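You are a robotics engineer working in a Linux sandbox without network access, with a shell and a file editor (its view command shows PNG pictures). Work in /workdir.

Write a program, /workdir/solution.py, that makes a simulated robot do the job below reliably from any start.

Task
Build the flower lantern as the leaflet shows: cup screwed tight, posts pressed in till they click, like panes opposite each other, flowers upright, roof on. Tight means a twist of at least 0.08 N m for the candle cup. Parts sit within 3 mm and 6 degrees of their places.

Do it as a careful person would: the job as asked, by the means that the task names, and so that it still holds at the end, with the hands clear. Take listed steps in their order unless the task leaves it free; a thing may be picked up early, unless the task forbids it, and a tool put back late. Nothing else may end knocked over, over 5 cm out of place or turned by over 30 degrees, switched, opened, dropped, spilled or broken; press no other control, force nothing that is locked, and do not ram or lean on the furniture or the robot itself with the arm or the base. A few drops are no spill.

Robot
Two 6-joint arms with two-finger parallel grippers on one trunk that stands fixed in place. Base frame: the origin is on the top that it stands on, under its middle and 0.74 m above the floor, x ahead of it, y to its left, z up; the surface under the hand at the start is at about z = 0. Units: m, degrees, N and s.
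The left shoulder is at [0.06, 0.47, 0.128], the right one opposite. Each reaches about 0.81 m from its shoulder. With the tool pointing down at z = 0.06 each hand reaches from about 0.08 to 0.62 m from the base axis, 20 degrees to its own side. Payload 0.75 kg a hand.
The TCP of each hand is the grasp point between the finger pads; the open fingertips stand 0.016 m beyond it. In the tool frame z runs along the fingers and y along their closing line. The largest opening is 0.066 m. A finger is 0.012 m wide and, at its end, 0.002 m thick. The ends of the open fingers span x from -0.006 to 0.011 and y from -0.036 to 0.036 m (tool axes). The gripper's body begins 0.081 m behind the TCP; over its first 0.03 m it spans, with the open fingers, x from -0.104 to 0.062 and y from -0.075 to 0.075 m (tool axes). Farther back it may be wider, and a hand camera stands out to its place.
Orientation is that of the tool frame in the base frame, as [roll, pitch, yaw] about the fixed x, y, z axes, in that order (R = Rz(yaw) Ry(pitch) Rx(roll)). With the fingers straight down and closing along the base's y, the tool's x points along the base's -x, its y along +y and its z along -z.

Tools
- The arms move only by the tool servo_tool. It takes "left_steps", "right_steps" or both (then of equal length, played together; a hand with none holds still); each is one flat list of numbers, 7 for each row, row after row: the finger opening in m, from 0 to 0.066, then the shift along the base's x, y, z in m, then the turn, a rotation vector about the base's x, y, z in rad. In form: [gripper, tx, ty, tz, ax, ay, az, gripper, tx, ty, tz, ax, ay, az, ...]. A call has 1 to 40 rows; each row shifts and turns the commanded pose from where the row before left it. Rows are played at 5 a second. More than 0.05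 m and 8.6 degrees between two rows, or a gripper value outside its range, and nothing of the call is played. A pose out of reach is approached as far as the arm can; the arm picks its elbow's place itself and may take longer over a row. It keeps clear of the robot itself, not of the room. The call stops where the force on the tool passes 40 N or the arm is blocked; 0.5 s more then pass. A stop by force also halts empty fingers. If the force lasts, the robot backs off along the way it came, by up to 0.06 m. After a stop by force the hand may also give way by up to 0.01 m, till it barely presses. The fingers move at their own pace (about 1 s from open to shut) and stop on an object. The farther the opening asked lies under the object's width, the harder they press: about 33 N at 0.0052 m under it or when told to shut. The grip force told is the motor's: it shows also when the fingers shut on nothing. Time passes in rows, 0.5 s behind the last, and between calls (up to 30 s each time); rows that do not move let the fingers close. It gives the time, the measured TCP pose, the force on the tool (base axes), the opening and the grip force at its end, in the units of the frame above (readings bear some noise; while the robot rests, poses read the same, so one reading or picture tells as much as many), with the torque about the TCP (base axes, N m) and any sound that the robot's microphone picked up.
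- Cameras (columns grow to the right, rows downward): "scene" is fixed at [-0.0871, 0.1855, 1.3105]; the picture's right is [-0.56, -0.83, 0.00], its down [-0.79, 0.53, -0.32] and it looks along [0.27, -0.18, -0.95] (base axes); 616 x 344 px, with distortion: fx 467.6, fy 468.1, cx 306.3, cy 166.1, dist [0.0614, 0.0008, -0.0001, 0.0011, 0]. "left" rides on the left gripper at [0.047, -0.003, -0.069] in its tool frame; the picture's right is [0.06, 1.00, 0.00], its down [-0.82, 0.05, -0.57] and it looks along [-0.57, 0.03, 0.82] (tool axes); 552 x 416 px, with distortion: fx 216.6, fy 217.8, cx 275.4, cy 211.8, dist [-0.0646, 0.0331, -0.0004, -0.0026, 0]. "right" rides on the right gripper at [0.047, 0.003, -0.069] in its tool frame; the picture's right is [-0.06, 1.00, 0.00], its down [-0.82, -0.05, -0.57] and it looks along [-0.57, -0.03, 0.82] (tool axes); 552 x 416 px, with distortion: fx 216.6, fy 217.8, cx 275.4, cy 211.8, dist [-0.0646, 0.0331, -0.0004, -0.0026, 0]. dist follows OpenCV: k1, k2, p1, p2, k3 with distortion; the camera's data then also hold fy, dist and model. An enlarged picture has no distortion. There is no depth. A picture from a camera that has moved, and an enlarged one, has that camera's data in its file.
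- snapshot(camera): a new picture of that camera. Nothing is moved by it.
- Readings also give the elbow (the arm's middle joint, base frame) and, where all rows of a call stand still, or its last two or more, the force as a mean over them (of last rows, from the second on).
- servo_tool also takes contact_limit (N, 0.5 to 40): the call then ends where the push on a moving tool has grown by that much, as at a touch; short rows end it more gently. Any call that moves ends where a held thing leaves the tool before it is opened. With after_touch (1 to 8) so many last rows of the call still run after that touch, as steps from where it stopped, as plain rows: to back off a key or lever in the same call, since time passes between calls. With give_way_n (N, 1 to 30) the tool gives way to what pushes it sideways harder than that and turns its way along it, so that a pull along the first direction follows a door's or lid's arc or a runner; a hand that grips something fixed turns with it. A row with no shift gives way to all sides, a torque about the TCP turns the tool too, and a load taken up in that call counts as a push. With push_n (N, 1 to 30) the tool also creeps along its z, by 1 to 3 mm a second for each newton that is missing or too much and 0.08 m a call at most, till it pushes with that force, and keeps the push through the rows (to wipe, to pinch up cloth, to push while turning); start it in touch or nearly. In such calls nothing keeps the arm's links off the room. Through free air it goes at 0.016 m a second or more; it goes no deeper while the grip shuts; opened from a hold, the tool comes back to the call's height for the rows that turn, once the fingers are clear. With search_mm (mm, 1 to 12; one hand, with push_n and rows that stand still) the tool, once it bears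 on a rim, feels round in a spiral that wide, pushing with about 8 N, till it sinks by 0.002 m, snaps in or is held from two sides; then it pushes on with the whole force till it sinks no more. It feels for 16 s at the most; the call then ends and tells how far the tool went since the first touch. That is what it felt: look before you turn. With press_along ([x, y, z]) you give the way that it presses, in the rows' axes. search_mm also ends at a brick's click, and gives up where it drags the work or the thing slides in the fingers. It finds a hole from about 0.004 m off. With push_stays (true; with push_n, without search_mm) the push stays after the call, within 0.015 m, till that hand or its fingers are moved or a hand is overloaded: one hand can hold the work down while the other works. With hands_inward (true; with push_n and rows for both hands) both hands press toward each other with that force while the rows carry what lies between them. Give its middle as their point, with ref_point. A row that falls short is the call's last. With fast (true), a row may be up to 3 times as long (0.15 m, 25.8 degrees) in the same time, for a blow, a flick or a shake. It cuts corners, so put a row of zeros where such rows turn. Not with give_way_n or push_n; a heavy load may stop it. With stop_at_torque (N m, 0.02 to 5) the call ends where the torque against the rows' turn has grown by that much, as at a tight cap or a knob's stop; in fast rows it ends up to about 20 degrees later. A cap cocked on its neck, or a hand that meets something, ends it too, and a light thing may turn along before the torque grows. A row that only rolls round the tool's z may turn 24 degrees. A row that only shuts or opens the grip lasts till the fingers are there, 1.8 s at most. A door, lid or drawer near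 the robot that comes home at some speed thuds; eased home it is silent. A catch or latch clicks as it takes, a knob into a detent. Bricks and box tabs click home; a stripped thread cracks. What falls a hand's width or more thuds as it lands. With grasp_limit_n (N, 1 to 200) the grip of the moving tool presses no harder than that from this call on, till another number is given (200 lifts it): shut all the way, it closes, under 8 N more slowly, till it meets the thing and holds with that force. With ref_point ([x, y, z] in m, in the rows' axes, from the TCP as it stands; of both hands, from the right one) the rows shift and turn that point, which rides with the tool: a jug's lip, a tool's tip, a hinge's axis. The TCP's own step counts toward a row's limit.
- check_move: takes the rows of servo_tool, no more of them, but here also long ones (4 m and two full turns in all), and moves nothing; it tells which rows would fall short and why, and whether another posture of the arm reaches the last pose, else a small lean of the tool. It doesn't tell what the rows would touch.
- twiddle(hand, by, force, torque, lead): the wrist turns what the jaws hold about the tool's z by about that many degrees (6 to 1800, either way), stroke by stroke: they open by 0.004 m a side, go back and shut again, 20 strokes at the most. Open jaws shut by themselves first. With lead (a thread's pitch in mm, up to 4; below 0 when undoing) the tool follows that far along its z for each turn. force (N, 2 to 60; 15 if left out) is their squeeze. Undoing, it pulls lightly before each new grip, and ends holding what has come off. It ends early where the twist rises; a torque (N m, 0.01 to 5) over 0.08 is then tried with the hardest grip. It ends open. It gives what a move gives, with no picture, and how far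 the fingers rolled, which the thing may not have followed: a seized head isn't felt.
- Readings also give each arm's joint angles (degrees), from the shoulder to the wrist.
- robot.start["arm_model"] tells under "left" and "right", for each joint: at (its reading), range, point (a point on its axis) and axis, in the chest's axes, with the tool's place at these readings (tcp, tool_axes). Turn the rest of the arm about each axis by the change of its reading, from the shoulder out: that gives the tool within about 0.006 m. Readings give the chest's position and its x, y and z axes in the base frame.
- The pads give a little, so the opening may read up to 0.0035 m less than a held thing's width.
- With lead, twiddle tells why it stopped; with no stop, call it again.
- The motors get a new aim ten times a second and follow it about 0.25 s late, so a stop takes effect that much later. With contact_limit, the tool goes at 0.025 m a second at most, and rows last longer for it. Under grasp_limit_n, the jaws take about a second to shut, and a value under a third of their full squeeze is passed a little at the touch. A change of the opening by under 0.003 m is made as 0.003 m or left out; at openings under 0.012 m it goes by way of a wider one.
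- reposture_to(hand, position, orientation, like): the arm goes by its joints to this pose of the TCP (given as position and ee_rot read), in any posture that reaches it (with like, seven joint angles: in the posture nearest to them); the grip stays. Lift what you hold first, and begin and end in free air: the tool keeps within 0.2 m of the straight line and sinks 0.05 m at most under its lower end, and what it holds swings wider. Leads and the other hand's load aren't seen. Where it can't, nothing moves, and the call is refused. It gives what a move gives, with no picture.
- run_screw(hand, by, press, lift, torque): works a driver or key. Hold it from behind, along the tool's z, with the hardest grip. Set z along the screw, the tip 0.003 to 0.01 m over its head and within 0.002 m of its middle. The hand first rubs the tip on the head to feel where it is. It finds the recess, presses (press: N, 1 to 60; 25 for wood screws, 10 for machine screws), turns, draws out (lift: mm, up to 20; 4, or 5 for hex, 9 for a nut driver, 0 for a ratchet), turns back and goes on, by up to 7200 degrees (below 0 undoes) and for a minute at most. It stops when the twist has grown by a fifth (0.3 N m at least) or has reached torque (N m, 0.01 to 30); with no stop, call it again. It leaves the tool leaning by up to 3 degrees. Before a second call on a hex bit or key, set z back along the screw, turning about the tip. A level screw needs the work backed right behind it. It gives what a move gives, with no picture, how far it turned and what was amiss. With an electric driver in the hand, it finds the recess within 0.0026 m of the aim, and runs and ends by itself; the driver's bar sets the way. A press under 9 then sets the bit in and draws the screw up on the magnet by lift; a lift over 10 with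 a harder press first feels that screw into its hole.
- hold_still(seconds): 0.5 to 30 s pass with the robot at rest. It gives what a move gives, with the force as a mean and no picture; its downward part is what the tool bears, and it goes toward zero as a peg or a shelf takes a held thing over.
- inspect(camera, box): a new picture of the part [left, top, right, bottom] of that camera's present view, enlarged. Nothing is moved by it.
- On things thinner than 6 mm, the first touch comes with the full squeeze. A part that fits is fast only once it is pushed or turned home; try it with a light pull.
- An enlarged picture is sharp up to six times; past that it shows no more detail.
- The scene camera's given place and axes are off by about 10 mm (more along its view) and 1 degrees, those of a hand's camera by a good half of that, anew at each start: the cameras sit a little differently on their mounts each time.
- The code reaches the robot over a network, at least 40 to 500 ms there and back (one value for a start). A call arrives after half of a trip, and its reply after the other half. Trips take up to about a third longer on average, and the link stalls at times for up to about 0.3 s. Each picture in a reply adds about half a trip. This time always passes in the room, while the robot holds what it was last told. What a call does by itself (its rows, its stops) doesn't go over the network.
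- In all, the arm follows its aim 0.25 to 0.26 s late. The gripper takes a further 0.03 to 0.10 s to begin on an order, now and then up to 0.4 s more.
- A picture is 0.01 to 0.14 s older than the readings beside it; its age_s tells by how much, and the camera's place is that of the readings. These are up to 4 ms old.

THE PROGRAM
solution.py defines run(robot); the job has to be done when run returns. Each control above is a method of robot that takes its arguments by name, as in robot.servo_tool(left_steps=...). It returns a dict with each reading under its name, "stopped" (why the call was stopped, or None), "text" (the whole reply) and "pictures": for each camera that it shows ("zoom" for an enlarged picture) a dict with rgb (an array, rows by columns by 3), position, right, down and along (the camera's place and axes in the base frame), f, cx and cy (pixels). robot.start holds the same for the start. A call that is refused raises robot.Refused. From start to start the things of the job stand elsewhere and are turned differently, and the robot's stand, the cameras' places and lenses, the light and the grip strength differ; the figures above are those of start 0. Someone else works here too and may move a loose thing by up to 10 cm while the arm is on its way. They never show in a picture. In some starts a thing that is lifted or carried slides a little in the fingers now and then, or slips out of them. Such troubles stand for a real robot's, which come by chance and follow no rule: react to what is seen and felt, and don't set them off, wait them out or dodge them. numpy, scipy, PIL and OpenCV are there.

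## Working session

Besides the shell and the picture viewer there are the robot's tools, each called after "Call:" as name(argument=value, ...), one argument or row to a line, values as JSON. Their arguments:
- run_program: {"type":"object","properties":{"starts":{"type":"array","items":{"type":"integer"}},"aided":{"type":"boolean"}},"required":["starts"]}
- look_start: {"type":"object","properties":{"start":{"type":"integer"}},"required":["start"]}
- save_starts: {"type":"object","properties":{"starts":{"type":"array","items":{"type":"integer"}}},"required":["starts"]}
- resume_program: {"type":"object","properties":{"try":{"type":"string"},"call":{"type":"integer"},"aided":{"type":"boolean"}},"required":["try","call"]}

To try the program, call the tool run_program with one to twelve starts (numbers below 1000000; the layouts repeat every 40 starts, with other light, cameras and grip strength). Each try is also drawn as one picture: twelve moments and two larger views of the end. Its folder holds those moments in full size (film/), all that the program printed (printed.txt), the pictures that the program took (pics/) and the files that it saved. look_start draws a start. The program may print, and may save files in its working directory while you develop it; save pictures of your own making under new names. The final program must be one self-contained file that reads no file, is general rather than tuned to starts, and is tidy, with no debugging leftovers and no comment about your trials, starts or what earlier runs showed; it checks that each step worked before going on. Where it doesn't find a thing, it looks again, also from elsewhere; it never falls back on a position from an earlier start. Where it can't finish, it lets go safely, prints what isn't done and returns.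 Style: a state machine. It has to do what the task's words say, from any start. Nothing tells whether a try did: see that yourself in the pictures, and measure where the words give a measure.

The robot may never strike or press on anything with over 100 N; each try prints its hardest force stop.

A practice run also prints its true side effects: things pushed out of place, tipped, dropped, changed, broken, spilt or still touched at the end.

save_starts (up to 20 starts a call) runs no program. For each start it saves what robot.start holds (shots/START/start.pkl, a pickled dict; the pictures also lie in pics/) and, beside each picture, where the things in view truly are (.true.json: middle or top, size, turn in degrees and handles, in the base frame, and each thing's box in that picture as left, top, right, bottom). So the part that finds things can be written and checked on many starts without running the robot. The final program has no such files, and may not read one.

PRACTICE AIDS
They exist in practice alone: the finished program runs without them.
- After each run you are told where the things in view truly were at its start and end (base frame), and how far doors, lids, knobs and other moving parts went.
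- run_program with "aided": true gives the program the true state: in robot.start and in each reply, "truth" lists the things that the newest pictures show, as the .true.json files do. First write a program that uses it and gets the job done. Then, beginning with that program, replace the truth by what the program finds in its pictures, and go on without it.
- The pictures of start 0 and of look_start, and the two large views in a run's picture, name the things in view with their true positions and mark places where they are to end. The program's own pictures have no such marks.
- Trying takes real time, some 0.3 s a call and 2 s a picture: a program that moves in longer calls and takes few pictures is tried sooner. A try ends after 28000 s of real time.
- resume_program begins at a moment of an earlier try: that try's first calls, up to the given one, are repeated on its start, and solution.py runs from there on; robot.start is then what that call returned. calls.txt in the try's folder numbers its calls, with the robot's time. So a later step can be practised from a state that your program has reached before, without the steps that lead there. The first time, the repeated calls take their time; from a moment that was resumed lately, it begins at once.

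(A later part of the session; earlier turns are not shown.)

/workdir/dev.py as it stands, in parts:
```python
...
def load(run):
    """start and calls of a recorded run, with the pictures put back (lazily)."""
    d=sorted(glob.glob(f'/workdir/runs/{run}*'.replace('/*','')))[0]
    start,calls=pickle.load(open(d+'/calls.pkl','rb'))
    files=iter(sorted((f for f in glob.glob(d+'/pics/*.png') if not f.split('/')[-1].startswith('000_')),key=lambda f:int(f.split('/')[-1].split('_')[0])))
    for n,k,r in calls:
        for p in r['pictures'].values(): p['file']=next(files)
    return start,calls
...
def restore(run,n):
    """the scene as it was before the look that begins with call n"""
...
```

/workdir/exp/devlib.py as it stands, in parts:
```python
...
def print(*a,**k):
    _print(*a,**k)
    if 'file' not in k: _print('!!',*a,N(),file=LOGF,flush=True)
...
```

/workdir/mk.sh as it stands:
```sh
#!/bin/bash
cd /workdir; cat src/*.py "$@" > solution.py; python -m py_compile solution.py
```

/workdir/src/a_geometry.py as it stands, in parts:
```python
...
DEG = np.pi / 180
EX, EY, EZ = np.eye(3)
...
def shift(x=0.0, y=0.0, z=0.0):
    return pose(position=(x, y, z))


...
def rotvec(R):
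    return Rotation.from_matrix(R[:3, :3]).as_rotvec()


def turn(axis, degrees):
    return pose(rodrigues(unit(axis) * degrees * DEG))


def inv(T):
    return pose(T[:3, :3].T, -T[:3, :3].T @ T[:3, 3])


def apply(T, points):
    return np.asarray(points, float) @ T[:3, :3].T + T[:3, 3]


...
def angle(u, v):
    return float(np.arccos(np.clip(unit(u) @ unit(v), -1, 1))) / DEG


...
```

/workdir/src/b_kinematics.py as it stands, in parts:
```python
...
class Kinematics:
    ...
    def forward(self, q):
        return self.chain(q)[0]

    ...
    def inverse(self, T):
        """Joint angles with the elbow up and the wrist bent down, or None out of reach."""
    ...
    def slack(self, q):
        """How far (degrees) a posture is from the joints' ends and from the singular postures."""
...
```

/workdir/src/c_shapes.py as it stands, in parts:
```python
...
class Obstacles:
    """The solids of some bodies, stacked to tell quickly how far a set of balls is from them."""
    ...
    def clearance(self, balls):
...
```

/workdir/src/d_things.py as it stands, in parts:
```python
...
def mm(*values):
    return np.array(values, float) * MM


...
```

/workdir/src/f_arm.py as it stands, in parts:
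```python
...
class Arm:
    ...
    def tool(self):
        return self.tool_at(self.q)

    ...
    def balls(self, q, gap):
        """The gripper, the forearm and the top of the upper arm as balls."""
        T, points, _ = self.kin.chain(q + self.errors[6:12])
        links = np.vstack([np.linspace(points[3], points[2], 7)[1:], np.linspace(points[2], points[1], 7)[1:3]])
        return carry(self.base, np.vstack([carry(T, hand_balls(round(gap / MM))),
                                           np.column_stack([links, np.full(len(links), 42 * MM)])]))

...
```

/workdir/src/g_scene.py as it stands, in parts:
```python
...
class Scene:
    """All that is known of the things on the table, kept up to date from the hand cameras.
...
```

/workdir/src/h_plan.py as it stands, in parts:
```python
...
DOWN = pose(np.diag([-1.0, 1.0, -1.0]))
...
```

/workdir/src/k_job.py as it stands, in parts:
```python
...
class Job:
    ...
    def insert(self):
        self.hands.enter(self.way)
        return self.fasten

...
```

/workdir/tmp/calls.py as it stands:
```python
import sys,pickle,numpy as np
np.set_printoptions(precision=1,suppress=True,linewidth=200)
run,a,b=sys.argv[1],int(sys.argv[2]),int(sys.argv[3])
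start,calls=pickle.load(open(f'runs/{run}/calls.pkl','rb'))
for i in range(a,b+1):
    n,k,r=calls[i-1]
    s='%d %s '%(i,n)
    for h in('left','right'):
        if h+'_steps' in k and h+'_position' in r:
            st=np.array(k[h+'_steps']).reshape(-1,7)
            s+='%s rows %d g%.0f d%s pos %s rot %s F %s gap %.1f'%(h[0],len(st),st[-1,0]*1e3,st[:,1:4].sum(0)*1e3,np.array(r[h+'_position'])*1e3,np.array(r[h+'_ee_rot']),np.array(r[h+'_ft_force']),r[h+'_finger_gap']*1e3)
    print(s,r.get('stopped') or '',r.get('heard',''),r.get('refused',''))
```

```bash
cd /workdir && head -120 runs/020_start21/log.txt | cut -c1-220; python - <<'E'
import pickle
s,c=pickle.load(open('runs/020_start12/calls.pkl','rb'))
print(c[76][2]['text'])
E
```

```text
> survey #2 t 1.9
survey [351.7, 119.3, 0.0, 0.0, 0.0, 0.0] [7, 7] lhhl
   found roof #60 [426.39 316.73  11.13] tilt 1 sup 0.93/415 score 1.39
   found candle #60 [221.57 195.29  11.2 ] tilt 1 sup 0.89/165 score 1.35
   found cup #60 [206.18 468.61   5.13] tilt 24 sup 0.91/86 score 1.31
   calib #65 l 0.8/0.1 435/453 pl 0.00 [-0.5, -0.1, -0.1]
   calib #69 l 0.8/0.2 602/694 pl 0.00 [-0.5, -0.1, -0.1]
   found cup #69 [207.37 467.58   6.03] tilt 27 sup 0.84/707 score 1.24
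== fetch #69 cup left rest cost 4.8 tilt 45 short 0
   calib #73 l 0.4/0.0 154/166 pl 0.00 [-0.5, -0.1, -0.1]
   measure cup #73 [-0.1, 0.1, 0.4, 0.2, -0.4, 0.0] sup 0.74 n 476
    #74 servo_tool  [('left hand out of reach, approached as far as the arm can', "row 1 (row 1: the arm would meet the robot's body; short by 0.01 m and 1.0 degrees)")]
    #75 servo_tool  [('left hand out of reach, approached as far as the arm can', "row 1 (row 1: the arm would meet the robot's body; short by 0.009 m and 1.0 degrees)")]
    #76 servo_tool  [('left hand out of reach, approached as far as the arm can', "row 1 (row 1: the arm would meet the robot's body; short by 0.01 m and 1.0 degrees)")]
    #77 servo_tool  [('left hand out of reach, approached as far as the arm can', "row 1 (row 1: the arm would meet the robot's body; short by 0.009 m and 1.0 degrees)")]
    #78 servo_tool  [('left hand out of reach, approached as far as the arm can', "row 1 (row 1: the arm would meet the robot's body; short by 0.008 m and 1.0 degrees)")]
    #79 servo_tool  [('left hand out of reach, approached as far as the arm can', "row 1 (row 1: the arm would meet the robot's body; short by 0.009 m and 1.0 degrees)")]
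    #80 servo_tool  [('left hand out of reach, approached as far as the arm can', "row 1 (row 1: the arm would meet the robot's body; short by 0.008 m and 1.0 degrees)")]
    #81 servo_tool  [('left hand out of reach, approached as far as the arm can', "row 1 (row 1: the arm would meet the robot's body; short by 0.009 m and 1.0 degrees)")]
    #82 servo_tool  [('left hand out of reach, approached as far as the arm can', "row 1 (row 1: the arm would meet the robot's body; short by 0.008 m and 1.0 degrees)")]
    #83 servo_tool  [('left hand out of reach, approached as far as the arm can', "row 1 (row 1: the arm would meet the robot's body; short by 0.009 m and 1.0 degrees)")]
    #84 servo_tool  [('left hand out of reach, approached as far as the arm can', "row 1 (row 1: the arm would meet the robot's body; short by 0.01 m and 1.0 degrees)")]
    #85 servo_tool  [('left hand out of reach, approached as far as the arm can', "row 1 (row 1: the arm would meet the robot's body; short by 0.009 m and 1.0 degrees)")]
    #87 servo_tool  [('left hand out of reach, approached as far as the arm can', "row 5 (row 5: the arm would meet the robot's body; short by 0.007 m and 1.0 degrees)")]
    #89 servo_tool  [('left hand out of reach, approached as far as the arm can', "row 4 (row 4: the arm would meet the robot's body; short by 0.004 m and 0.0 degrees)")]
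    #90 servo_tool STOP stopped in row 7 (left hand): the force on the tool passed its limit at 42 N (the readings are from after the stop); the commanded pose is now the measured one []
!! Setback in "fetch": stopped in row 7 (left hand): the force on the tool passed its limit at 42 N (the readings are from after the stop); the commanded pose is now the measured one #90
> recover #90 t 198.0
== fetch #95 cup left rest cost 4.9 tilt 45 short 0
    #96 servo_tool  [('left hand out of reach, approached as far as the arm can', "row 7 (row 7: the arm would meet the robot's body; short by 0.004 m and 1.0 degrees)")]
   calib #99 l 0.0/0.0 21/174 pl 0.00 [-0.5, -0.1, -0.1]
   LOW post #99 [0.9, -0.8, 0.0, 0.3, -1.2, -0.6] sup 0.05 n 114
   measure cup #99 [0.4, -0.8, -0.8, -1.4, -2.6, 0.0] sup 0.73 n 472
!! Setback in "fetch": the post is not where it was #99
> recover #99 t 212.6
> search #104 t 220.4
   calib #107 l 0.8/0.3 254/391 pl 0.96 [0.1, -0.1, -0.3]
   calib #110 l 0.7/0.2 242/347 pl 0.95 [0.7, -0.2, -0.5]
   calib #113 l 1.0/0.2 172/192 pl 0.93 [1.3, -0.1, -0.5]
   found post #113 [268.32 421.81  11.85] tilt 7 sup 0.96/134 score 1.42
== fetch #113 cup left rest cost 3.6 tilt 30 short 0
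   calib #118 l 0.0/0.0 25/53 pl 0.00 [1.3, -0.1, -0.5]
   measure cup #118 [0.1, -0.1, 0.1, -0.8, -0.5, 0.0] sup 0.70 n 442
    #119 servo_tool  [('left hand out of reach, approached as far as the arm can', "row 1 (row 1: the arm would meet the robot's body; short by 0.005 m and 0.0 degrees)")]
    #120 servo_tool  [('left hand out of reach, approached as far as the arm can', "row 1 (row 1: the arm would meet the robot's body; short by 0.011 m and 1.0 degrees)")]
    #121 servo_tool  [('left hand out of reach, approached as far as the arm can', "row 1 (row 1: the arm would meet the robot's body; short by 0.01 m and 1.0 degrees)")]
    #122 servo_tool  [('left hand out of reach, approached as far as the arm can', "row 1 (row 1: the arm would meet the robot's body; short by 0.01 m and 1.0 degrees)")]
    #123 servo_tool  [('left hand out of reach, approached as far as the arm can', "row 1 (row 1: the arm would meet the robot's body; short by 0.01 m and 1.0 degrees)")]
    #124 servo_tool  [('left hand out of reach, approached as far as the arm can', "row 1 (row 1: the arm would meet the robot's body; short by 0.01 m and 0.0 degrees)")]
    #125 servo_tool  [('left hand out of reach, approached as far as the arm can', "row 1 (row 1: the arm would meet the robot's body; short by 0.009 m and 0.0 degrees)")]
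    #126 servo_tool  [('left hand out of reach, approached as far as the arm can', "row 1 (row 1: the arm would meet the robot's body; short by 0.009 m and 0.0 degrees)")]
    #127 servo_tool  [('left hand out of reach, approached as far as the arm can', "row 1 (row 1: the arm would meet the robot's body; short by 0.009 m and 0.0 degrees)")]
    #128 servo_tool  [('left hand out of reach, approached as far as the arm can', "row 1 (row 1: the arm would meet the robot's body; short by 0.009 m and 1.0 degrees)")]
    #129 servo_tool  [('left hand out of reach, approached as far as the arm can', "row 1 (row 1: the arm would meet the robot's body; short by 0.009 m and 1.0 degrees)")]
    #130 servo_tool  [('left hand out of reach, approached as far as the arm can', "row 1 (row 1: the arm would meet the robot's body; short by 0.008 m and 1.0 degrees)")]
    #131 servo_tool  [('left hand out of reach, approached as far as the arm can', "row 1 (row 1: the arm would meet the robot's body; short by 0.009 m and 1.0 degrees)")]
    #132 servo_tool  [('left hand out of reach, approached as far as the arm can', "row 1 (row 1: the arm would meet the robot's body; short by 0.006 m and 0.0 degrees)")]
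    #133 servo_tool  [('left hand out of reach, approached as far as the arm can', "row 1 (row 1: the arm would meet the robot's body; short by 0.011 m and 3.0 degrees)")]
    #134 servo_tool STOP stopped in row 9 (left hand): the force on the tool passed its limit at 40 N (the readings are from after the stop); the commanded pose is now the measured one []
!! Setback in "fetch": stopped in row 9 (left hand): the force on the tool passed its limit at 40 N (the readings are from after the stop); the commanded pose is now the measured one #134
> recover #134 t 281.7
== fetch #139 cup left rest cost 3.6 tilt 30 short 0
   calib #143 l 0.0/0.0 3/49 pl 0.00 [1.3, -0.1, -0.5]
   measure cup #143 [-1.4, 0.4, -6.0, -0.8, -0.2, -0.0] sup 0.39 n 442
!! Setback in "fetch": the cup is not where it was #143
> recover #143 t 296.8
> search #147 t 302.3
   calib #151 l 0.0/0.0 115/333 pl 0.19 [1.3, -0.1, -0.5]
   measure board #157 [5.1, -6.7, -0.0, -0.0, 0.0, 0.1] sup 0.34 n 288
   measure board #157 [23.5, -10.4, 0.0, -0.0, -0.0, -3.5] sup 0.85 n 233
   measure board #157 [23.5, -10.4, 0.0, -0.0, -0.0, -3.5] sup 0.85 n 233
   found cup #157 [207.88 465.94  -1.55] tilt 11 sup 0.84/103 score 1.30
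   calib #161 l 0.3/0.1 83/98 pl 0.00 [1.3, -0.1, -0.5]
   calib #165 l 0.5/0.1 110/130 pl 0.00 [1.3, -0.1, -0.5]
   found cup #165 None
!! Setback in "choose": the cup is not where it was #165
> recover #165 t 350.8
> search #169 t 359.6
   calib #172 l 0.4/0.0 284/335 pl 0.98 [-1.0, -0.4, -0.0]
   calib #175 l 0.2/0.0 146/158 pl 0.92 [-0.5, -0.1, -0.0]
   calib #178 l 0.1/0.0 226/259 pl 0.98 [-0.7, -0.0, -0.0]
   found cup #178 [210.84 469.23  -3.68] tilt 2 sup 0.89/49 score 1.35
   calib #182 l 0.0/0.0 36/40 pl 0.00 [-0.7, -0.0, -0.0]
   calib #187 l 0.8/0.1 79/112 pl 0.00 [-0.7, -0.0, -0.0]
   found cup #187 [210.5  468.15  -0.07] tilt 0 sup 0.74/807 score 1.20
== fetch #187 cup left rest cost 2.0 tilt 30 short 0
   calib #192 l 0.0/0.0 58/59 pl 0.00 [-0.7, -0.0, -0.0]
   measure cup #192 [1.1, 1.5, -0.6, 3.7, -3.7, 0.0] sup 0.63 n 379
    #193 servo_tool STOP stopped in row 3 (left hand): the force on the tool passed its limit at 48 N (the readings are from after the stop); the commanded pose is now the measured one []
!! Setback in "fetch": stopped in row 3 (left hand): the force on the tool passed its limit at 48 N (the readings are from after the stop); the commanded pose is now the measured one #193
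> recover #193 t 429.9
== fetch #198 cup left rest cost 2.2 tilt 15 short 0
   calib #202 l 0.2/0.0 107/116 pl 0.00 [-0.7, -0.0, -0.0]
   measure cup #202 [-0.9, -1.7, -3.5, -4.3, 2.4, 0.0] sup 0.63 n 400
   picked #206 gap 44.8 grip 29.1
> carry #208 t 457.6
   hover #213 True -1.7,4.5,6.5|-4 1.2,-0.7,12.1|-3 (2)
   calib #219 l 0.4/0.1 81/82 r 1.7/0.3 279/331 pl 0.99 [-0.6, -0.3, -0.0]
   measure cup #219 [-0.6, -0.3, 4.3, 0.0, 1.7, -0.0] sup 0.65 n 538
   measure cup #219 [-0.7, -0.3, 4.2, 0.2, 2.5, -0.0] sup 0.66 n 550
   measure cup #219 [-0.6, -0.3, 4.3, 0.0, 1.7, -0.0] sup 0.64 n 540
   hover #221 True 2.1,-3.7,14.2|1 -0.6,0.1,10.6|-1 (2)
   calib #227 l 0.2/0.0 82/82 r 0.8/0.1 248/291 pl 0.99 [-0.5, -0.3, -0.1]
   measure cup #227 [0.3, -0.1, -0.1, -1.2, -1.0, -0.0] sup 0.61 n 538
   measure cup #227 [0.3, -0.2, -0.1, -1.2, -1.0, -0.0] sup 0.60 n 534
   measure cup #227 [0.3, -0.2, -0.1, -1.2, -1.0, -0.0] sup 0.61 n 534
> set_down #227 t 490.3
   sink #234 False -1.4,1.7,10.7|-1 -0.8,-0.4,8.1|-2 -0.1,0.6,4.8|0 2.1,-2.2,3.1|1 1.9,-1.7,1.0|1 0.9,-0.9,0.1|6 0.9,-0.8,0.0|12 (7)
== fetch #237 cup left direct cost 0.8 tilt 0 short 0
   calib #243 l 0.3/0.1 221/257 pl 0.98 [-0.7, -0.3, -0.0]
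   measure cup #243 [0.3, -0.1, -0.2, -0.6, -0.7, 0.0] sup 0.66 n 462
   picked #247 gap 44.4 grip 28.6
> carry #249 t 532.5
   hover #253 True -0.4,1.1,16.1|-2 1.4,0.7,16.4|-1 (2)
   calib #259 l 0.4/0.0 344/403 r 0.7/0.0 433/485 pl 0.92 [-0.4, 0.3, 0.1]
   measure cup #259 [-0.4, 0.9, 0.8, 1.5, 1.4, 0.0] sup 0.72 n 579
   measure cup #259 [-0.1, 1.0, 0.9, 1.8, -0.6, -0.0] sup 0.69 n 574
   measure cup #259 [-0.2, 0.5, 0.5, -0.2, 0.5, 0.0] sup 0.73 n 581
> insert #259 t 552.3
   hover #262 True 0.2,-1.3,19.6|-2 -0.2,0.1,21.2|-2 (3)
time: 176.7
left_position: [0.1814, 0.3444, 0.0528]
left_ee_rot: [178.4, 4.4, 16.3]
left_ft_force: [0.6, -0.1, 3.2]
left_torque: [0.15, 0.06, 0.0]
left_finger_gap: 0.066
left_grasp_force: 0.1
left_joint angles: [40.7, -23.7, 0.0, 149.4, 5.5, 55.5, -126.1]
left_elbow: [0.01, 0.513, 0.4268]
left hand out of reach, approached as far as the arm can: row 1 (row 1: the arm would meet the robot's body; short by 0.007 m and 0.0 degrees)
right_position: [0.2425, -0.3751, 0.3145]
right_ee_rot: [178.5, 1.8, -137.0]
right_ft_force: [0.8, 0.1, 0.9]
right_torque: [-0.06, 0.0, 0.0]
right_finger_gap: 0.0653
right_grasp_force: 0.0
right_joint angles: [25.6, -27.2, 0.0, 99.4, 2.0, 106.6, -16.9]
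right_elbow: [-0.0159, -0.506, 0.4219]
left joints allow a turn about the tool's z of: [50.0, -300.0]
chest position: [-0.0, 0.0001, 0.128]
chest axes: [[1.0, 0.0, 0.0], [0.0, 1.0, 0.0], [0.0, 0.0, 1.0]]
```

```bash
cd /workdir && cat src/d_things.py; cat dev.py; cat tmp/pics.py
```

```text
# ---------------------------------------------------------------- the things of the job
# The board's frame lies on the table under the plinth's middle: x away from the robot, y to its left.
# A part's frame lies in the middle of its foot, with z up.

BOARD_TOP = 10.8 * MM
BOARD_HALF = np.array([140, 340]) * MM
PLINTH_TOP = 30.4 * MM
STUD_TOP = 38.6 * MM
PITCH = 48 * MM            # from the lantern's middle to a post, along x and along y
CORNERS = [(1, -1), (-1, -1), (1, 1), (-1, 1)]
RACK_PLACES = [np.array([x, 305]) * MM for x in (-85, -25, 35, 95)]
STAND_PLACES = [np.array(p) * MM for p in ((60, -155), (-60, -155), (60, -280), (-60, -280))]


def mm(*values):
    return np.array(values, float) * MM


def board_shape():
    """The felt's rim, with the rack and the stands that are fixed to it."""
    shape = Shape()
    for out, reach, half in ((EX, 140.4, 340), (-EX, 140.4, 340), (EY, 340.3, 140), (-EY, 340.3, 140)):
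        middle, along = (out * reach + EZ * 9.9) * MM, np.cross(EZ, out) * half * MM
        shape.edge(middle - along, middle + along, EZ, -out, FELT, crease=-0.4)
    shape.box(mm(0, 0, 0), mm(280, 680, 2 * 10.8 - 1), edges=False)
    shape.box(mm(5, 305, 16), mm(215, 35, 10.4), BEECH, crease=0.3)
    for x, y in STAND_PLACES:
        shape.box((x, y, 18.3 * MM), mm(23.7, 69.6, 15), BEECH, crease=0.3)
    return shape


def plinth_shape():
    shape = Shape()
    shape.box(mm(0, 0, 20.5), mm(130, 130, 19.5), SLATE)
    for x, y in CORNERS:
        shape.square_hole(np.array([x * PITCH, y * PITCH, PLINTH_TOP]), 10.2 * MM, crease=-1.5)
    shape.rod(EZ * PLINTH_TOP, mm(0, 0, 37.7), 3.05 * MM, BRASS, ends=(False, True))
    return shape


def cup_shape():
    shape = Shape()
    shape.rod(mm(0, 0, 9), mm(0, 0, 25.7), 22.75 * MM, BRASS)
    shape.rod(mm(0, 0, 0), mm(0, 0, 9), 14.1 * MM, BRASS, ends=(True, False))
    shape.ring(mm(0, 0, 25.7), EZ, 20.5 * MM, ANY, crease=-1.0, hole=True)
    return shape


def candle_shape():
    shape = Shape()
    shape.rod(mm(0, 0, 0), mm(0, 0, 52.2), 18.9 * MM, BRASS)
    shape.ring(mm(0, 0, 54.8), EZ, 17 * MM, BRASS)
    return shape


def post_shape():
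    shape = Shape()
    shape.box(mm(0, 0, 69.4), mm(16, 16, 114.8), WALNUT, skip=[(2, -1), (2, 1)])
    for out, side in itertools.product((EX, EY, -EX, -EY), (-1, 1)):
        across = np.cross(EZ, out) * side
        lip, top = (out * 8 + across * 1.7) * MM, (out * 8 + EZ * 126.8) * MM
        shape.edge(lip + mm(0, 0, 20), lip + mm(0, 0, 118), out, -across, DARK, crease=-0.7)
        shape.edge(top + across * 4.2 * MM, top + across * 7.9 * MM, EZ, out, WALNUT)
    shape.rod(mm(0, 0, 126.8), mm(0, 0, 137), 3.5 * MM, BRASS, ends=(False, True))
    shape.ring(mm(0, 0, 139), EZ, 1.75 * MM, BRASS)
    return shape


def pane_shape():
    shape = Shape()
    shape.box(mm(0, 0, 56), mm(3.05, 87.1, 112), PAPER, crease=0.1)
    return shape


def roof_shape():
    shape = Shape()
    shape.box(mm(0, 0, 4.7), mm(129.9, 129.9, 9.4), WALNUT)
    shape.square_hole(mm(0, 0, 9.4), 54 * MM, ANY)
    for x, y in CORNERS:
        shape.ring(np.array([x * PITCH, y * PITCH, 9.4 * MM]), EZ, 3.65 * MM, DARK, crease=-1.0, hole=True)
    shape.rod(mm(0, -22.1, 49.9), mm(0, 22.1, 49.9), 7.85 * MM)
    for side in (-1, 1):
        shape.rod(mm(0, side * 40.1, 9.4), mm(0, side * 40.1, 40), 2.15 * MM, BRASS, ends=(False, False))
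    return shape


def leaflet_body(foot, right, left):
    """The room that a leaflet takes, from where its foot is.  It leans back."""
    shape = Shape()
    shape.box((0.1, 0, 0.15), (0.2, left - right, 0.3), edges=False)
    return Body(shape, shift(foot, (left + right) / 2) @ turn(EY, 27))


def finger_points(side, gap):
    """Corners of a finger in the tool's frame: those of its blade and those of its root."""
    blade = mm((8.8, 0, 14.7), (-1.1, 0, 14.7), (8.8, 1.4, 14.7), (-1.1, 1.4, 14.7), (17, 4, -27), (17, 20, -27),
               (-30, 8, -66), (-30, 36, -66), (5, 8, -66), (5, 36, -66))
    arc = np.radians([-30, 0, 30, 60, 90, 130, 180])
    root = mm(*[(14 + 17 * np.sin(a), y, -46 + 17 * np.cos(a)) for a in arc for y in (3, 42)])
    return [(points + (0, gap / 2, 0)) * (1, side, 1) for points in (blade, root)]


def finger_shape(gap):
    """The straight parts of the fingers' outline, as the hand's own camera sees them."""
    shape = Shape()
    for side in (-1, 1):
        near, far, outer = finger_points(side, gap)[0][:3]
        for a, b, inward in ((outer, outer + mm(6.26, side * 14.33, -32), (-1, -side * 0.3, -0.6)),
                             (near, far, (0, side, -0.3)),
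                             (far, far + mm(-19.82, side * 5.48, -55), (0.3, side, 0))):
            shape.edge(a, b, (0.57, 0, -0.82), unit(inward), DARK, crease=-1.0)
    return shape



@functools.lru_cache(maxsize=None)
def hand_balls(gap):
    """The gripper as balls in the tool's frame, for an opening in whole millimetres."""
    balls = [(50, 0, -80, 15), (30, 0, -85, 9), (-10, 0, -115, 36), (-60, 0, -125, 22), (-85, 6, -120, 26),
             (-85, -6, -120, 26), (-100, 6, -115, 23), (-100, -6, -115, 23), (0, 0, -160, 38), (0, 0, -200, 44)]
    balls += [(0, y, -85, 20) for y in np.linspace(-59, 59, 7)]
    for side in (-1, 1):
        balls += [(x, side * (gap / 2 + 16), -62, 13) for x in (-7, 7)]
        for back in (1.2, 6, 12, 20, 29, 39, 50, 61):
            inner, outer = 0.1 * back, min(1.4 + 0.45 * back, 27)
            radius = (outer - inner) / 2
            balls += [(x, side * (gap / 2 + inner + radius), 14.7 - back, radius)
                      for x in np.linspace(-1.1 - 0.36 * back + radius, 8.8 + 0.33 * back - radius, 4)]
    return mm(*balls)
import glob,pickle,json
for f in sorted(glob.glob('/workdir/src/*.py')): exec(compile(open(f).read(),f,'exec'))
np.set_printoptions(precision=3,suppress=True,linewidth=200)
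def readpose(r,h): return pose(Rotation.from_euler('xyz',r[h+'_ee_rot'],degrees=True).as_matrix(),r[h+'_position'])
def campose(p):
    R=np.column_stack([p['right'],p['down'],p['along']]); u,_,v=np.linalg.svd(R)
    return pose(u@v,p['position'])
def draw(view,fit=None,bodies=(),hiders=(),sc=2,crop=None,gamma=0.7,mask=False):
    im=((view.rgb[:,:,::-1]/255.)**gamma*255).astype(np.uint8)
    if mask: im[view.blocked>0]=im[view.blocked>0]//2+np.array([60,0,0],np.uint8)
    im=cv2.resize(im,None,fx=sc,fy=sc,interpolation=cv2.INTER_CUBIC)
    def dot(p,c): cv2.circle(im,(int(((p[0]+.5)*sc-.5)*16),int(((p[1]+.5)*sc-.5)*16)),14,c,-1,cv2.LINE_AA,4)
    for b in bodies:
        for p in Match(view,b,hiders).at: dot(p,(255,255,0))
    if fit is not None:
        for m in fit.matches:
            if m.view is view:
                for p,f in zip(view.project(apply(m.body.T,m.points)),m.found): dot(p,(0,255,0) if f else (0,0,255))
    if crop is not None: im=im[int(crop[1]*sc):int(crop[3]*sc),int(crop[0]*sc):int(crop[2]*sc)]
    return im
def tile(ims,cols,out='/workdir/tmp/m.png'):
    H=max(i.shape[0] for i in ims);W=max(i.shape[1] for i in ims)
    ims=[cv2.copyMakeBorder(i,0,H-i.shape[0],0,W-i.shape[1],0) for i in ims]
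    while len(ims)%cols: ims.append(ims[0]*0)
    cv2.imwrite(out,np.vstack([np.hstack(ims[i:i+cols]) for i in range(0,len(ims),cols)]))
def mount(D,h):
    L=[l for l in D['log'] if l['tag'].startswith('finger') and l['cam']==h][:6]
    N=nudge(np.mean([as_six(inv(readpose(l['read'],h))@campose(l['pic'])) for l in D['log'] if l['cam']==h],0))
    eye=Body(None,N.copy(),spread(5*MM,0.6))
    Fit([(View(l['pic'],eye),Body(finger_shape(l['read'][h+'_finger_gap']),np.eye(4))) for l in L],[eye],tries=3000)
    return N,eye.T
def mask(v,M,gap):
    for s in(-1,1):
        for Q in finger_points(s,gap): v.block(apply(inv(M),Q),3*v.focal[0]/216)
def load(run):
    """start and calls of a recorded run, with the pictures put back (lazily)."""
    d=sorted(glob.glob(f'/workdir/runs/{run}*'.replace('/*','')))[0]
    start,calls=pickle.load(open(d+'/calls.pkl','rb'))
    files=iter(sorted((f for f in glob.glob(d+'/pics/*.png') if not f.split('/')[-1].startswith('000_')),key=lambda f:int(f.split('/')[-1].split('_')[0])))
    for n,k,r in calls:
        for p in r['pictures'].values(): p['file']=next(files)
    return start,calls
def pic(calls,n): return cv2.imread(next(iter(calls[n-1][2]['pictures'].values()))['file'])
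class Halt(BaseException): pass
class Replay:
    """gives back the recorded replies from call number first+1 on"""
    class Refused(Exception): pass
    def __init__(s,run,first=0,last=10**9):
        s.start,s.rec=load(run); s.n=first; s.last=last
    def __getattr__(s,name):
        def f(**k):
            if s.n>=min(s.last,len(s.rec)): raise Halt()
            n,k0,r=s.rec[s.n]; s.n+=1
            assert n==name,(s.n,n,name)
            if 'refused' in r: raise Replay.Refused(r['refused'])
            r=dict(r); r['pictures']={a:dict(p,rgb=cv2.imread(p['file'])[:,:,::-1].copy()) for a,p in r['pictures'].items()}
            return r
        return f
def restore(run,n):
    """the scene as it was before the look that begins with call n"""
    d=sorted(glob.glob(f'/workdir/runs/{run}*'.replace('/*','')))[0]; S=pickle.load(open(d+'/states.pkl','rb'))[n-1]
    robot=Replay(run); Arm.take_command=lambda s:None; sc=Scene(robot); robot.n=n-1
    sc.board=Body(board_shape(),S['board']); sc.lantern=Body(plinth_shape(),*S['lantern'])
    for k,d in S['parts']:
        p=Part([CUP,CANDLE,POST,PANE,ROOF][k],''); p.__dict__.update(d); sc.parts.append(p)
    for p in sc.parts:
        if p.seat is not None: sc.set_seat(p,p.seat)
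    for a,v in zip(sc.arms,S['arms']):
        a.__dict__.update(v); a.held=None if v['held'] is None else sc.parts[v['held']]
    return sc,S['args']
import sys; sys.path.insert(0,'/workdir')
from dev import *
s,c=load(sys.argv[1]); g=lambda im:((im/255.)**0.75*255).astype(np.uint8)
tile([cv2.flip(g(pic(c,int(n))),-1) for n in sys.argv[3:]],int(sys.argv[2]))
```

```bash
cd /workdir && python tmp/calls.py 020_start21 187 206 | cut -c1-200; python - <<'E'
import pickle
s,c=pickle.load(open('runs/020_start21/calls.pkl','rb'))
for i in (74,119,192,193,194,203,204,205): print(i,c[i-1][2].get('left_joint angles'))
E
grep -c "out of reach" runs/020_start*/log.txt; grep -h "out of reach" runs/020_start{0,2,4,6,9,14,16,22,28,38}/log.txt | cut -c1-200; python tmp/pics.py 020_start21 2 191 201
```

```text
187 inspect    
188 servo_tool l rows 40 g66 d[ -8.5  71.3 -18.9] pos [225.3 431.4  70.7] rot [178.2 -31.2 125.1] F [-6.2 -1.2 24. ] gap 65.8   
189 servo_tool l rows 1 g66 d[0. 0. 0.] pos [225.5 431.1  70.3] rot [177.9 -31.  125.5] F [-6.  -0.1 23.2] gap 65.8   
190 hold_still    
191 snapshot    
192 inspect    
193 servo_tool l rows 3 g66 d[-10.9  10.8 -27.8] pos [227.7 432.8  66.7] rot [174.1 -30.4 129. ] F [-2.9  0.8  2.9] gap 65.8 stopped in row 3 (left hand): the force on the tool passed its limit at 48 
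194 servo_tool l rows 1 g66 d[-5.8  0.3 -5. ] pos [228.4 431.3  65.4] rot [173.9 -29.6 128.8] F [ 2.7 -2.  10.3] gap 65.8   
195 servo_tool l rows 2 g66 d[0. 0. 0.] pos [228.3 431.3  65.3] rot [173.8 -29.5 128.9] F [ 2.9 -2.1 10.8] gap 65.8   
196 servo_tool l rows 7 g66 d[ 12.1 -22.3  42.9] pos [233.6 413.4 100.7] rot [175.5 -31.2 127. ] F [-0.1  0.5 -4.7] gap 65.8   
197 servo_tool r rows 1 g66 d[-0.3 -0.2  1.7] pos [ 250.1 -382.1  315.7] rot [ 177.4    2.5 -132.2] F [-0.2 -0.9 -2.1] gap 65.5   
198 servo_tool r rows 2 g66 d[0. 0. 0.] pos [ 249.9 -382.1  315.9] rot [ 177.4    2.4 -132.2] F [ 0.2 -0.5 -3.1] gap 65.5   
199 servo_tool l rows 21 g66 d[-18.8  38.7 -38.5] pos [215.6 445.4  70.5] rot [ 174.6  -14.9 -178.9] F [-0.1 -0.7  3.7] gap 65.8   
200 hold_still    
201 snapshot    
202 inspect    
203 servo_tool l rows 3 g66 d[ -2.4   9.9 -23.7] pos [215.  456.9  45.5] rot [ 179.1  -13.8 -179.1] F [ 1.2 -0.6  3.7] gap 65.8   
204 servo_tool l rows 3 g66 d[ -7.   -1.6 -20.7] pos [209.3 457.1  24.5] rot [ 179.   -13.8 -178.7] F [0.8 0.4 2.9] gap 65.8   
205 servo_tool l rows 1 g66 d[-0.9 -1.8  0. ] pos [208.1 455.4  22.9] rot [ 179.3  -14.3 -178.8] F [0.1 0.4 2.1] gap 65.8   
206 servo_tool l rows 2 g0 d[0. 0. 0.] pos [207.8 455.   22.8] rot [ 179.3  -14.4 -178.8] F [1.1 0.9 5.7] gap 44.8   
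74 [24.3, -24.2, 0.0, 145.0, -12.7, 72.4, 144.8]
119 [5.5, -28.5, 0.0, 147.4, -1.4, 67.8, 134.7]
192 None
193 [30.8, -7.0, 0.0, 137.5, -16.1, 77.0, -14.3]
194 [31.1, -7.3, 0.0, 137.8, -16.1, 76.1, -14.2]
203 [4.3, -16.1, 0.0, 146.3, 0.3, 63.7, 4.9]
204 [4.4, -13.4, 0.0, 149.2, 0.5, 58.0, 5.2]
205 [4.6, -12.8, 0.0, 149.2, 0.9, 58.0, 5.1]
runs/020_start0/log.txt:0
runs/020_start12/log.txt:15
runs/020_start14/log.txt:0
runs/020_start16/log.txt:0
runs/020_start2/log.txt:0
runs/020_start21/log.txt:30
runs/020_start22/log.txt:0
runs/020_start28/log.txt:0
runs/020_start38/log.txt:0
runs/020_start4/log.txt:0
runs/020_start6/log.txt:0
runs/020_start9/log.txt:0
```

View /workdir/tmp/m.png

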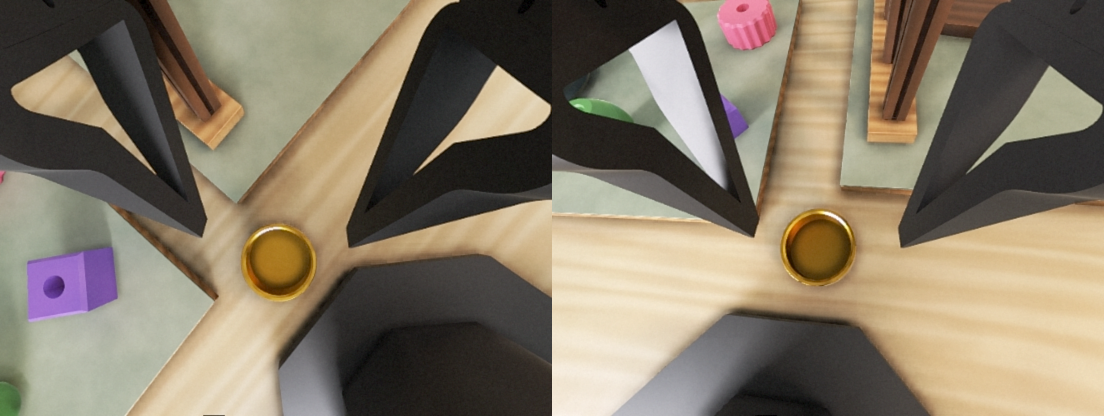

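```bash
cd /workdir && cat > tmp/t1.py <<'E'
import sys; sys.path.insert(0,'/workdir')
from dev import *
sc,args=restore('020_start21',190)
a=sc.arms[0]
print(a.tool[:3,3]*1e3, np.degrees(a.q))
b=a.balls(a.q,a.gap)
for p in sc.parts:
    if p.T is not None:
        c=[Obstacles([p]).clearance(b[i:i+1]) for i in range(len(b))]; i=int(np.argmin(c))
        print(p.name,p.lost,p.T[:3,3]*1e3,angle(p.T[:3,2],EZ),round(min(c)*1e3,1),apply(inv(a.tool),b[i,:3])*1e3, 'top in tool',apply(inv(a.tool)@p.T,mm(0,0,139))*1e3)
E
python tmp/t1.py; sed -n 1,200p src/c_shapes.py | grep -n "class Obstacles" -A40
```

```text
[227.293 443.386  69.031] [ 30.051  -6.995 136.712 -14.56   78.544 -18.519]
post False [310.674 416.019  11.851] 6.892774175159955 8.6 [  0.  59. -85.] top in tool [ -31.899   63.65  -110.841]
post False [369.115 414.899  10.799] 0.00045414418429446155 45.0 [  0.  59. -85.] top in tool [ -47.873  104.864 -118.996]
post False [429.    411.192  10.799] 0.00045414418429446155 104.4 [  0.  59. -85.] top in tool [ -79.5    152.842 -136.251]
post False [488.886 407.486  10.799] 0.00045414418429446155 161.7 [ -85.    6. -120.] top in tool [-111.128  200.821 -153.506]
lavender pane False [425.535 -49.474  10.802] 0.00045414418429446155 325.1 [-100.   -6. -115.] top in tool [-405.902 -103.132 -336.662]
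heather pane False [305.764 -42.06   10.801] 0.00045414418429446155 294.2 [-100.   -6. -115.] top in tool [-342.647 -199.089 -302.151]
heather pane False [ 417.813 -174.235   10.803] 0.00045414418429446155 441.6 [-100.   -6. -115.] top in tool [-491.017 -178.122 -389.167]
lavender pane False [ 298.042 -166.822   10.802] 0.00045414418429446155 418.9 [-100.   -6. -115.] top in tool [-427.762 -274.08  -354.657]
roof False [461.959 301.37   11.128] 0.5778102362347987 105.2 [-100.    6. -115.] top in tool [-174.218  121.186 -193.514]
candle False [250.021 192.812  11.197] 0.8680701304573338 105.9 [-100.   -6. -115.] top in tool [-149.969 -117.032 -186.343]
cup False [210.5   468.148  -0.067] 0.2467583462802973 34.6 [ -0.622 -34.03   13.5  ] top in tool [ 61.152   1.942 -45.032]
150:class Obstacles:
151-    """The solids of some bodies, stacked to tell quickly how far a set of balls is from them."""
152-
153-    def __init__(self, bodies):
154-        frames, halves, rounded, balls = [], [], [], [np.zeros((0, 4))]
155-        for body in bodies:
156-            for centre, half in body.shape.boxes:
157-                frames.append(inv(body.T @ shift(*centre)))
158-                halves.append(half)
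159-                rounded.append(False)
160-            for a, b, radius in body.shape.rods:
161-                frames.append(inv(body.T @ shift(*(a + b) / 2) @ align(EZ, b - a)))
162-                halves.append((radius, radius, norm(b - a) / 2))
163-                rounded.append(True)
164-            balls.append(carry(body.T, body.shape.balls))
165-        self.frames, self.halves = np.reshape(frames, (-1, 4, 4)), np.reshape(halves, (-1, 3, 1))
166-        self.rounded, self.balls = np.array(rounded, bool), np.vstack(balls)
167-
168-    def clearance(self, balls):
169-        local = np.abs(self.frames[:, :3, :3] @ balls[:, :3].T + self.frames[:, :3, 3:])
170-        local[self.rounded, 0] = np.hypot(local[self.rounded, 0], local[self.rounded, 1])
171-        local[self.rounded, 1] = 0
172-        beyond = local - self.halves
173-        distance = np.sqrt((np.maximum(beyond, 0) ** 2).sum(1)) + np.minimum(beyond.max(1), 0)
174-        between = cdist(self.balls[:, :3], balls[:, :3]) - self.balls[:, 3:]
175-        return float((np.vstack([distance, between]) - balls[:, 3]).min())
176-
```

```bash
cd /workdir && grep -l check_move exp/*.py; ls exp runs | head -120; cat src/a_geometry.py | grep -n "^def \|^[A-Z]" 
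```

```text
exp:
base1.py
base2.py
devlib.py
e10.py
e11.py
e14.py
e15.py
e16.py
e17.py
e19.py
lib0.py

runs:
002_start1
004_start8
005_start3
006_start12
006_start25
006_start3
007_start3
007_start45
008_start25
009_start25
010_start3
011_start3
012_start3
013_start3
014_start3
015_start25
016_start3
017_start0
017_start1
017_start10
017_start11
017_start2
017_start3
017_start4
017_start5
017_start6
017_start7
017_start8
017_start9
018_start0
018_start1
018_start10
018_start25
018_start3
018_start8
019_start1
019_start10
019_start11
019_start13
019_start25
019_start3
019_start5
019_start7
020_start0
020_start12
020_start14
020_start16
020_start2
020_start21
020_start22
020_start28
020_start38
020_start4
020_start6
020_start9
3:Every part is found by fitting its edges to pictures.  The same fits calibrate the arms as the job
16:MM = 1e-3
17:DEG = np.pi / 180
18:EX, EY, EZ = np.eye(3)
23:def unit(v):
28:def norm(v):
32:def pose(rotation=None, position=None):
41:def shift(x=0.0, y=0.0, z=0.0):
45:def rodrigues(vector):
49:def rotvec(R):
53:def turn(axis, degrees):
57:def inv(T):
61:def apply(T, points):
65:def carry(T, balls):
70:def nudge(six):
75:def as_six(T):
79:def moved(T, offset):
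84:def raised(T, height):
88:def backed(T, distance):
92:def blend(A, B, share):
96:def apart(A, B):
101:def angle(u, v):
105:def heading(v):
109:def align(u, v):
117:def frame(z, y):
124:def nearest(poses, T):
128:def skew(v):
132:def spread(position, degrees):
138:def spread_about(T, cov):
```

```bash
cd /workdir && cat > exp/e21.py <<'E'


# ---- experiment: where does the robot's guard begin
import pickle,time
def run(robot):
    sc=Scene(robot); rng=np.random.default_rng(int(abs(robot.start['left_position'][0])*1e4)); out=[]; t0=time.time()
    for n in range(700):
        arm=sc.arms[n%2]; side=np.sign(arm.kin.shoulder[1])
        while True:
            if n%10<7:
                r,a=rng.uniform(0.09,0.27),rng.uniform(-100,20)*side
                p=arm.kin.shoulder*(1,1,0)+r*turn(EZ,a)[:3,0]+EZ*rng.uniform(0.015,0.1)
            else: p=np.array([rng.uniform(0.02,0.22),rng.uniform(-0.15,0.2)*side,rng.uniform(0.015,0.1)])
            T=shift(*p)@turn(EZ,rng.uniform(0,360))@turn(EX,rng.normal()*5)@turn(EY,rng.choice([0,0,15,30,45,60,75])*rng.choice([-1,1]))@DOWN
            q=arm.kin.inverse(T)
            if arm.kin.slack(q)>5: break
        hi=q.copy(); hi[2]=min(hi[2],100*DEG); hi[1]=min(hi[1],0)
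        qs=[arm.q+(hi-arm.q)*k/12 for k in range(1,13)]+[hi+(q-hi)*s for s in np.r_[np.linspace(0.2,0.6,4),np.linspace(0.62,1,24)]]
        aims=[arm.kin.forward(x) for x in qs]
        steps=[float(v) for A,B in zip([arm.aim,*aims],aims) for v in (0.066,*(B[:3,3]-A[:3,3]),*rotvec(B@inv(A)))]
        try: r=robot.check_move(**{arm.hand+'_steps':steps}); r={k:v for k,v in r.items() if k!='pictures'}
        except robot.Refused as e: r=dict(text='REFUSED '+str(e))
        out.append((arm.hand,qs,r))
        if time.time()-t0>600: break
    pickle.dump((robot.start,out),open('guard.pkl','wb'))
    print(len(out),time.time()-t0)
E
./mk.sh exp/e21.py
```

```text
(no output)
```

Call:
run_program(
  starts=[12,21],
)

```text
start 12: the program ran to its end; ended at 158 s after 702 calls; force stops 0; side effects: none; picture: runs/021_start12/film.png
truly, at the start (base frame, m): lantern plinth middle [0.363, 0.05, 0.025], turned -90.0 degrees; beeswax candle middle [0.57, 0.325, 0.019], turned 81.0 degrees; lavender pane middle [0.423, -0.105, 0.067], turned -90.0 degrees; heather pane middle [0.423, -0.23, 0.067], turned -90.0 degrees; heather pane middle [0.303, -0.105, 0.067], turned -90.0 degrees; lavender pane middle [0.303, -0.23, 0.067], turned -90.0 degrees; lantern roof middle [0.418, 0.23, 0.04], turned -90.0 degrees; candle cup middle [0.184, 0.344, 0.013], turned 29.0 degrees; grooved post middle [0.278, 0.355, 0.081], turned -90.0 degrees; grooved post middle [0.338, 0.355, 0.081], turned -90.0 degrees; grooved post middle [0.398, 0.355, 0.081], turned -90.0 degrees; grooved post middle [0.458, 0.355, 0.081], turned -90.0 degrees; flower lantern work board middle [0.363, 0.05, 0.014], turned -90.0 degrees; flower lantern leaflet middle [0.621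, 0.021, 0.133], turned -89.0 degrees; purple square bead middle [0.303, 0.5, 0.024], turned -42.0 degrees; pink fluted bead middle [0.433, 0.5, 0.023], turned -90.0 degrees
truly, at the end (base frame, m): lantern plinth middle [0.363, 0.05, 0.025], turned -90.0 degrees; beeswax candle middle [0.57, 0.325, 0.019], turned 81.0 degrees; lavender pane middle [0.423, -0.105, 0.067], turned -90.0 degrees; heather pane middle [0.423, -0.23, 0.067], turned -90.0 degrees; heather pane middle [0.303, -0.105, 0.067], turned -90.0 degrees; lavender pane middle [0.303, -0.23, 0.067], turned -90.0 degrees; lantern roof middle [0.418, 0.23, 0.04], turned -90.0 degrees; candle cup middle [0.184, 0.344, 0.013], turned 29.0 degrees; grooved post middle [0.278, 0.355, 0.081], turned -90.0 degrees; grooved post middle [0.338, 0.355, 0.081], turned -90.0 degrees; grooved post middle [0.398, 0.355, 0.081], turned -90.0 degrees; grooved post middle [0.458, 0.355, 0.081], turned -90.0 degrees; flower lantern work board middle [0.363, 0.05, 0.014], turned -90.0 degrees; flower lantern leaflet middle [0.621, 0.021, 0.133], turned -89.0 degrees; purple square bead middle [0.303, 0.5, 0.024], turned -42.0 degrees; pink fluted bead middle [0.433, 0.5, 0.023], turned -90.0 degrees
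700 125.80212259292603

start 21: the program ran to its end; ended at 224 s after 702 calls; force stops 0; side effects: none; picture: runs/021_start21/film.png
truly, at the start (base frame, m): lantern plinth middle [0.357, 0.11, 0.025], turned -88.0 degrees; beeswax candle middle [0.225, 0.182, 0.043], turned 79.0 degrees; lavender pane middle [0.421, -0.044, 0.067], turned -88.0 degrees; heather pane middle [0.425, -0.169, 0.067], turned -88.0 degrees; heather pane middle [0.302, -0.047, 0.067], turned -88.0 degrees; lavender pane middle [0.305, -0.172, 0.067], turned -88.0 degrees; lantern roof middle [0.427, 0.31, 0.04], turned 74.0 degrees; candle cup middle [0.201, 0.459, 0.018], turned -124.0 degrees; grooved post middle [0.264, 0.412, 0.081], turned -88.0 degrees; grooved post middle [0.324, 0.414, 0.081], turned -88.0 degrees; grooved post middle [0.384, 0.416, 0.081], turned -88.0 degrees; grooved post middle [0.444, 0.417, 0.081], turned -88.0 degrees; purple square bead middle [0.303, 0.55, 0.024], turned -42.0 degrees; pink fluted bead middle [0.433, 0.55, 0.023], turned -90.0 degrees; flower lantern work board middle [0.357, 0.11, 0.014], turned -88.0 degrees; green ball bead middle [0.293, 0.65, 0.029], turned -90.0 degrees
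truly, at the end (base frame, m): lantern plinth middle [0.357, 0.11, 0.025], turned -88.0 degrees; beeswax candle middle [0.225, 0.182, 0.043], turned 79.0 degrees; lavender pane middle [0.421, -0.044, 0.067], turned -88.0 degrees; heather pane middle [0.425, -0.169, 0.067], turned -88.0 degrees; heather pane middle [0.302, -0.047, 0.067], turned -88.0 degrees; lavender pane middle [0.305, -0.172, 0.067], turned -88.0 degrees; lantern roof middle [0.427, 0.31, 0.04], turned 74.0 degrees; candle cup middle [0.201, 0.459, 0.018], turned -124.0 degrees; grooved post middle [0.264, 0.412, 0.081], turned -88.0 degrees; grooved post middle [0.324, 0.414, 0.081], turned -88.0 degrees; grooved post middle [0.384, 0.416, 0.081], turned -88.0 degrees; grooved post middle [0.444, 0.417, 0.081], turned -88.0 degrees; purple square bead middle [0.303, 0.55, 0.024], turned -42.0 degrees; pink fluted bead middle [0.433, 0.55, 0.023], turned -90.0 degrees; flower lantern work board middle [0.357, 0.11, 0.014], turned -88.0 degrees; green ball bead middle [0.293, 0.65, 0.029], turned -90.0 degrees
700 152.6205277442932
```

```bash
cd /workdir && python - <<'E'
import pickle,collections,re
s,out=pickle.load(open('runs/021_start12/guard.pkl','rb'))
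print(out[0][2])
c=collections.Counter()
for h,qs,r in out:
    c[re.sub(r'[\d.]+','N',r['text'])[:150]]+=1
for k,v in c.most_common(12): print(v,k)
print([r for h,qs,r in out if 'body' in r['text']][:2])
E
```

```text
{'stopped': None, 'text': 'every row is in reach', 'every row is in reach': ''}
504 every row is in reach
17 right hand would fall short: row N, N, N (row N: the arm would meet the robot's body; short by N m and N degrees; no clear posture reaches the last po
17 left hand would fall short: row N, N, N (row N: the arm would meet the robot's body; short by N m and N degrees; no clear posture reaches the last pos
11 left hand would fall short: row N, N (row N: the arm would meet the robot's body; short by N m and N degrees; no clear posture reaches the last pose f
11 left hand would fall short: row N (row N: the arm would meet the robot's body; short by N m and N degrees; no clear posture reaches the last pose from
10 left hand would fall short: row N, N, N, N, N, N (row N: the arm would meet the robot's body; short by N m and N degrees; no clear posture reaches the
9 left hand would fall short: row N, N, N, N, N (row N: the arm would meet the robot's body; short by N m and N degrees; no clear posture reaches the la
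8 right hand would fall short: row N, N, N, N (row N: the arm would meet the robot's body; short by N m and N degrees; no clear posture reaches the last
8 left hand would fall short: row N, N, N, N, N, N, N, N, N (row N: the arm would meet the robot's body; short by N m and N degrees; no clear posture re
8 left hand would fall short: row N, N, N, N, N, N, N, N (row N: the arm would meet the robot's body; short by N m and N degrees; no clear posture reach
7 left hand would fall short: row N, N, N, N, N, N, N (row N: the arm would meet the robot's body; short by N m and N degrees; no clear posture reaches 
6 right hand would fall short: row N (row N: the arm would meet the robot's body; short by N m and N degrees; no clear posture reaches the last pose fro
[{'stopped': None, 'text': "right hand would fall short: row 37, 38, 39, 40 (row 37: the arm would meet the robot's body; short by 0.007 m and 1.0 degrees; no clear posture reaches the last pose from here)", 'right hand would fall short': "row 37, 38, 39, 40 (row 37: the arm would meet the robot's body; short by 0.007 m and 1.0 degrees; no clear posture reaches the last pose from here)"}, {'stopped': None, 'text': "right hand would fall short: row 34, 35, 36, 37, 38, 39, 40 (row 34: the arm would meet the robot's body; short by 0.01 m and 1.0 degrees; no clear posture reaches the last pose from here)", 'right hand would fall short': "row 34, 35, 36, 37, 38, 39, 40 (row 34: the arm would meet the robot's body; short by 0.01 m and 1.0 degrees; no clear posture reaches the last pose from here)"}]
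```

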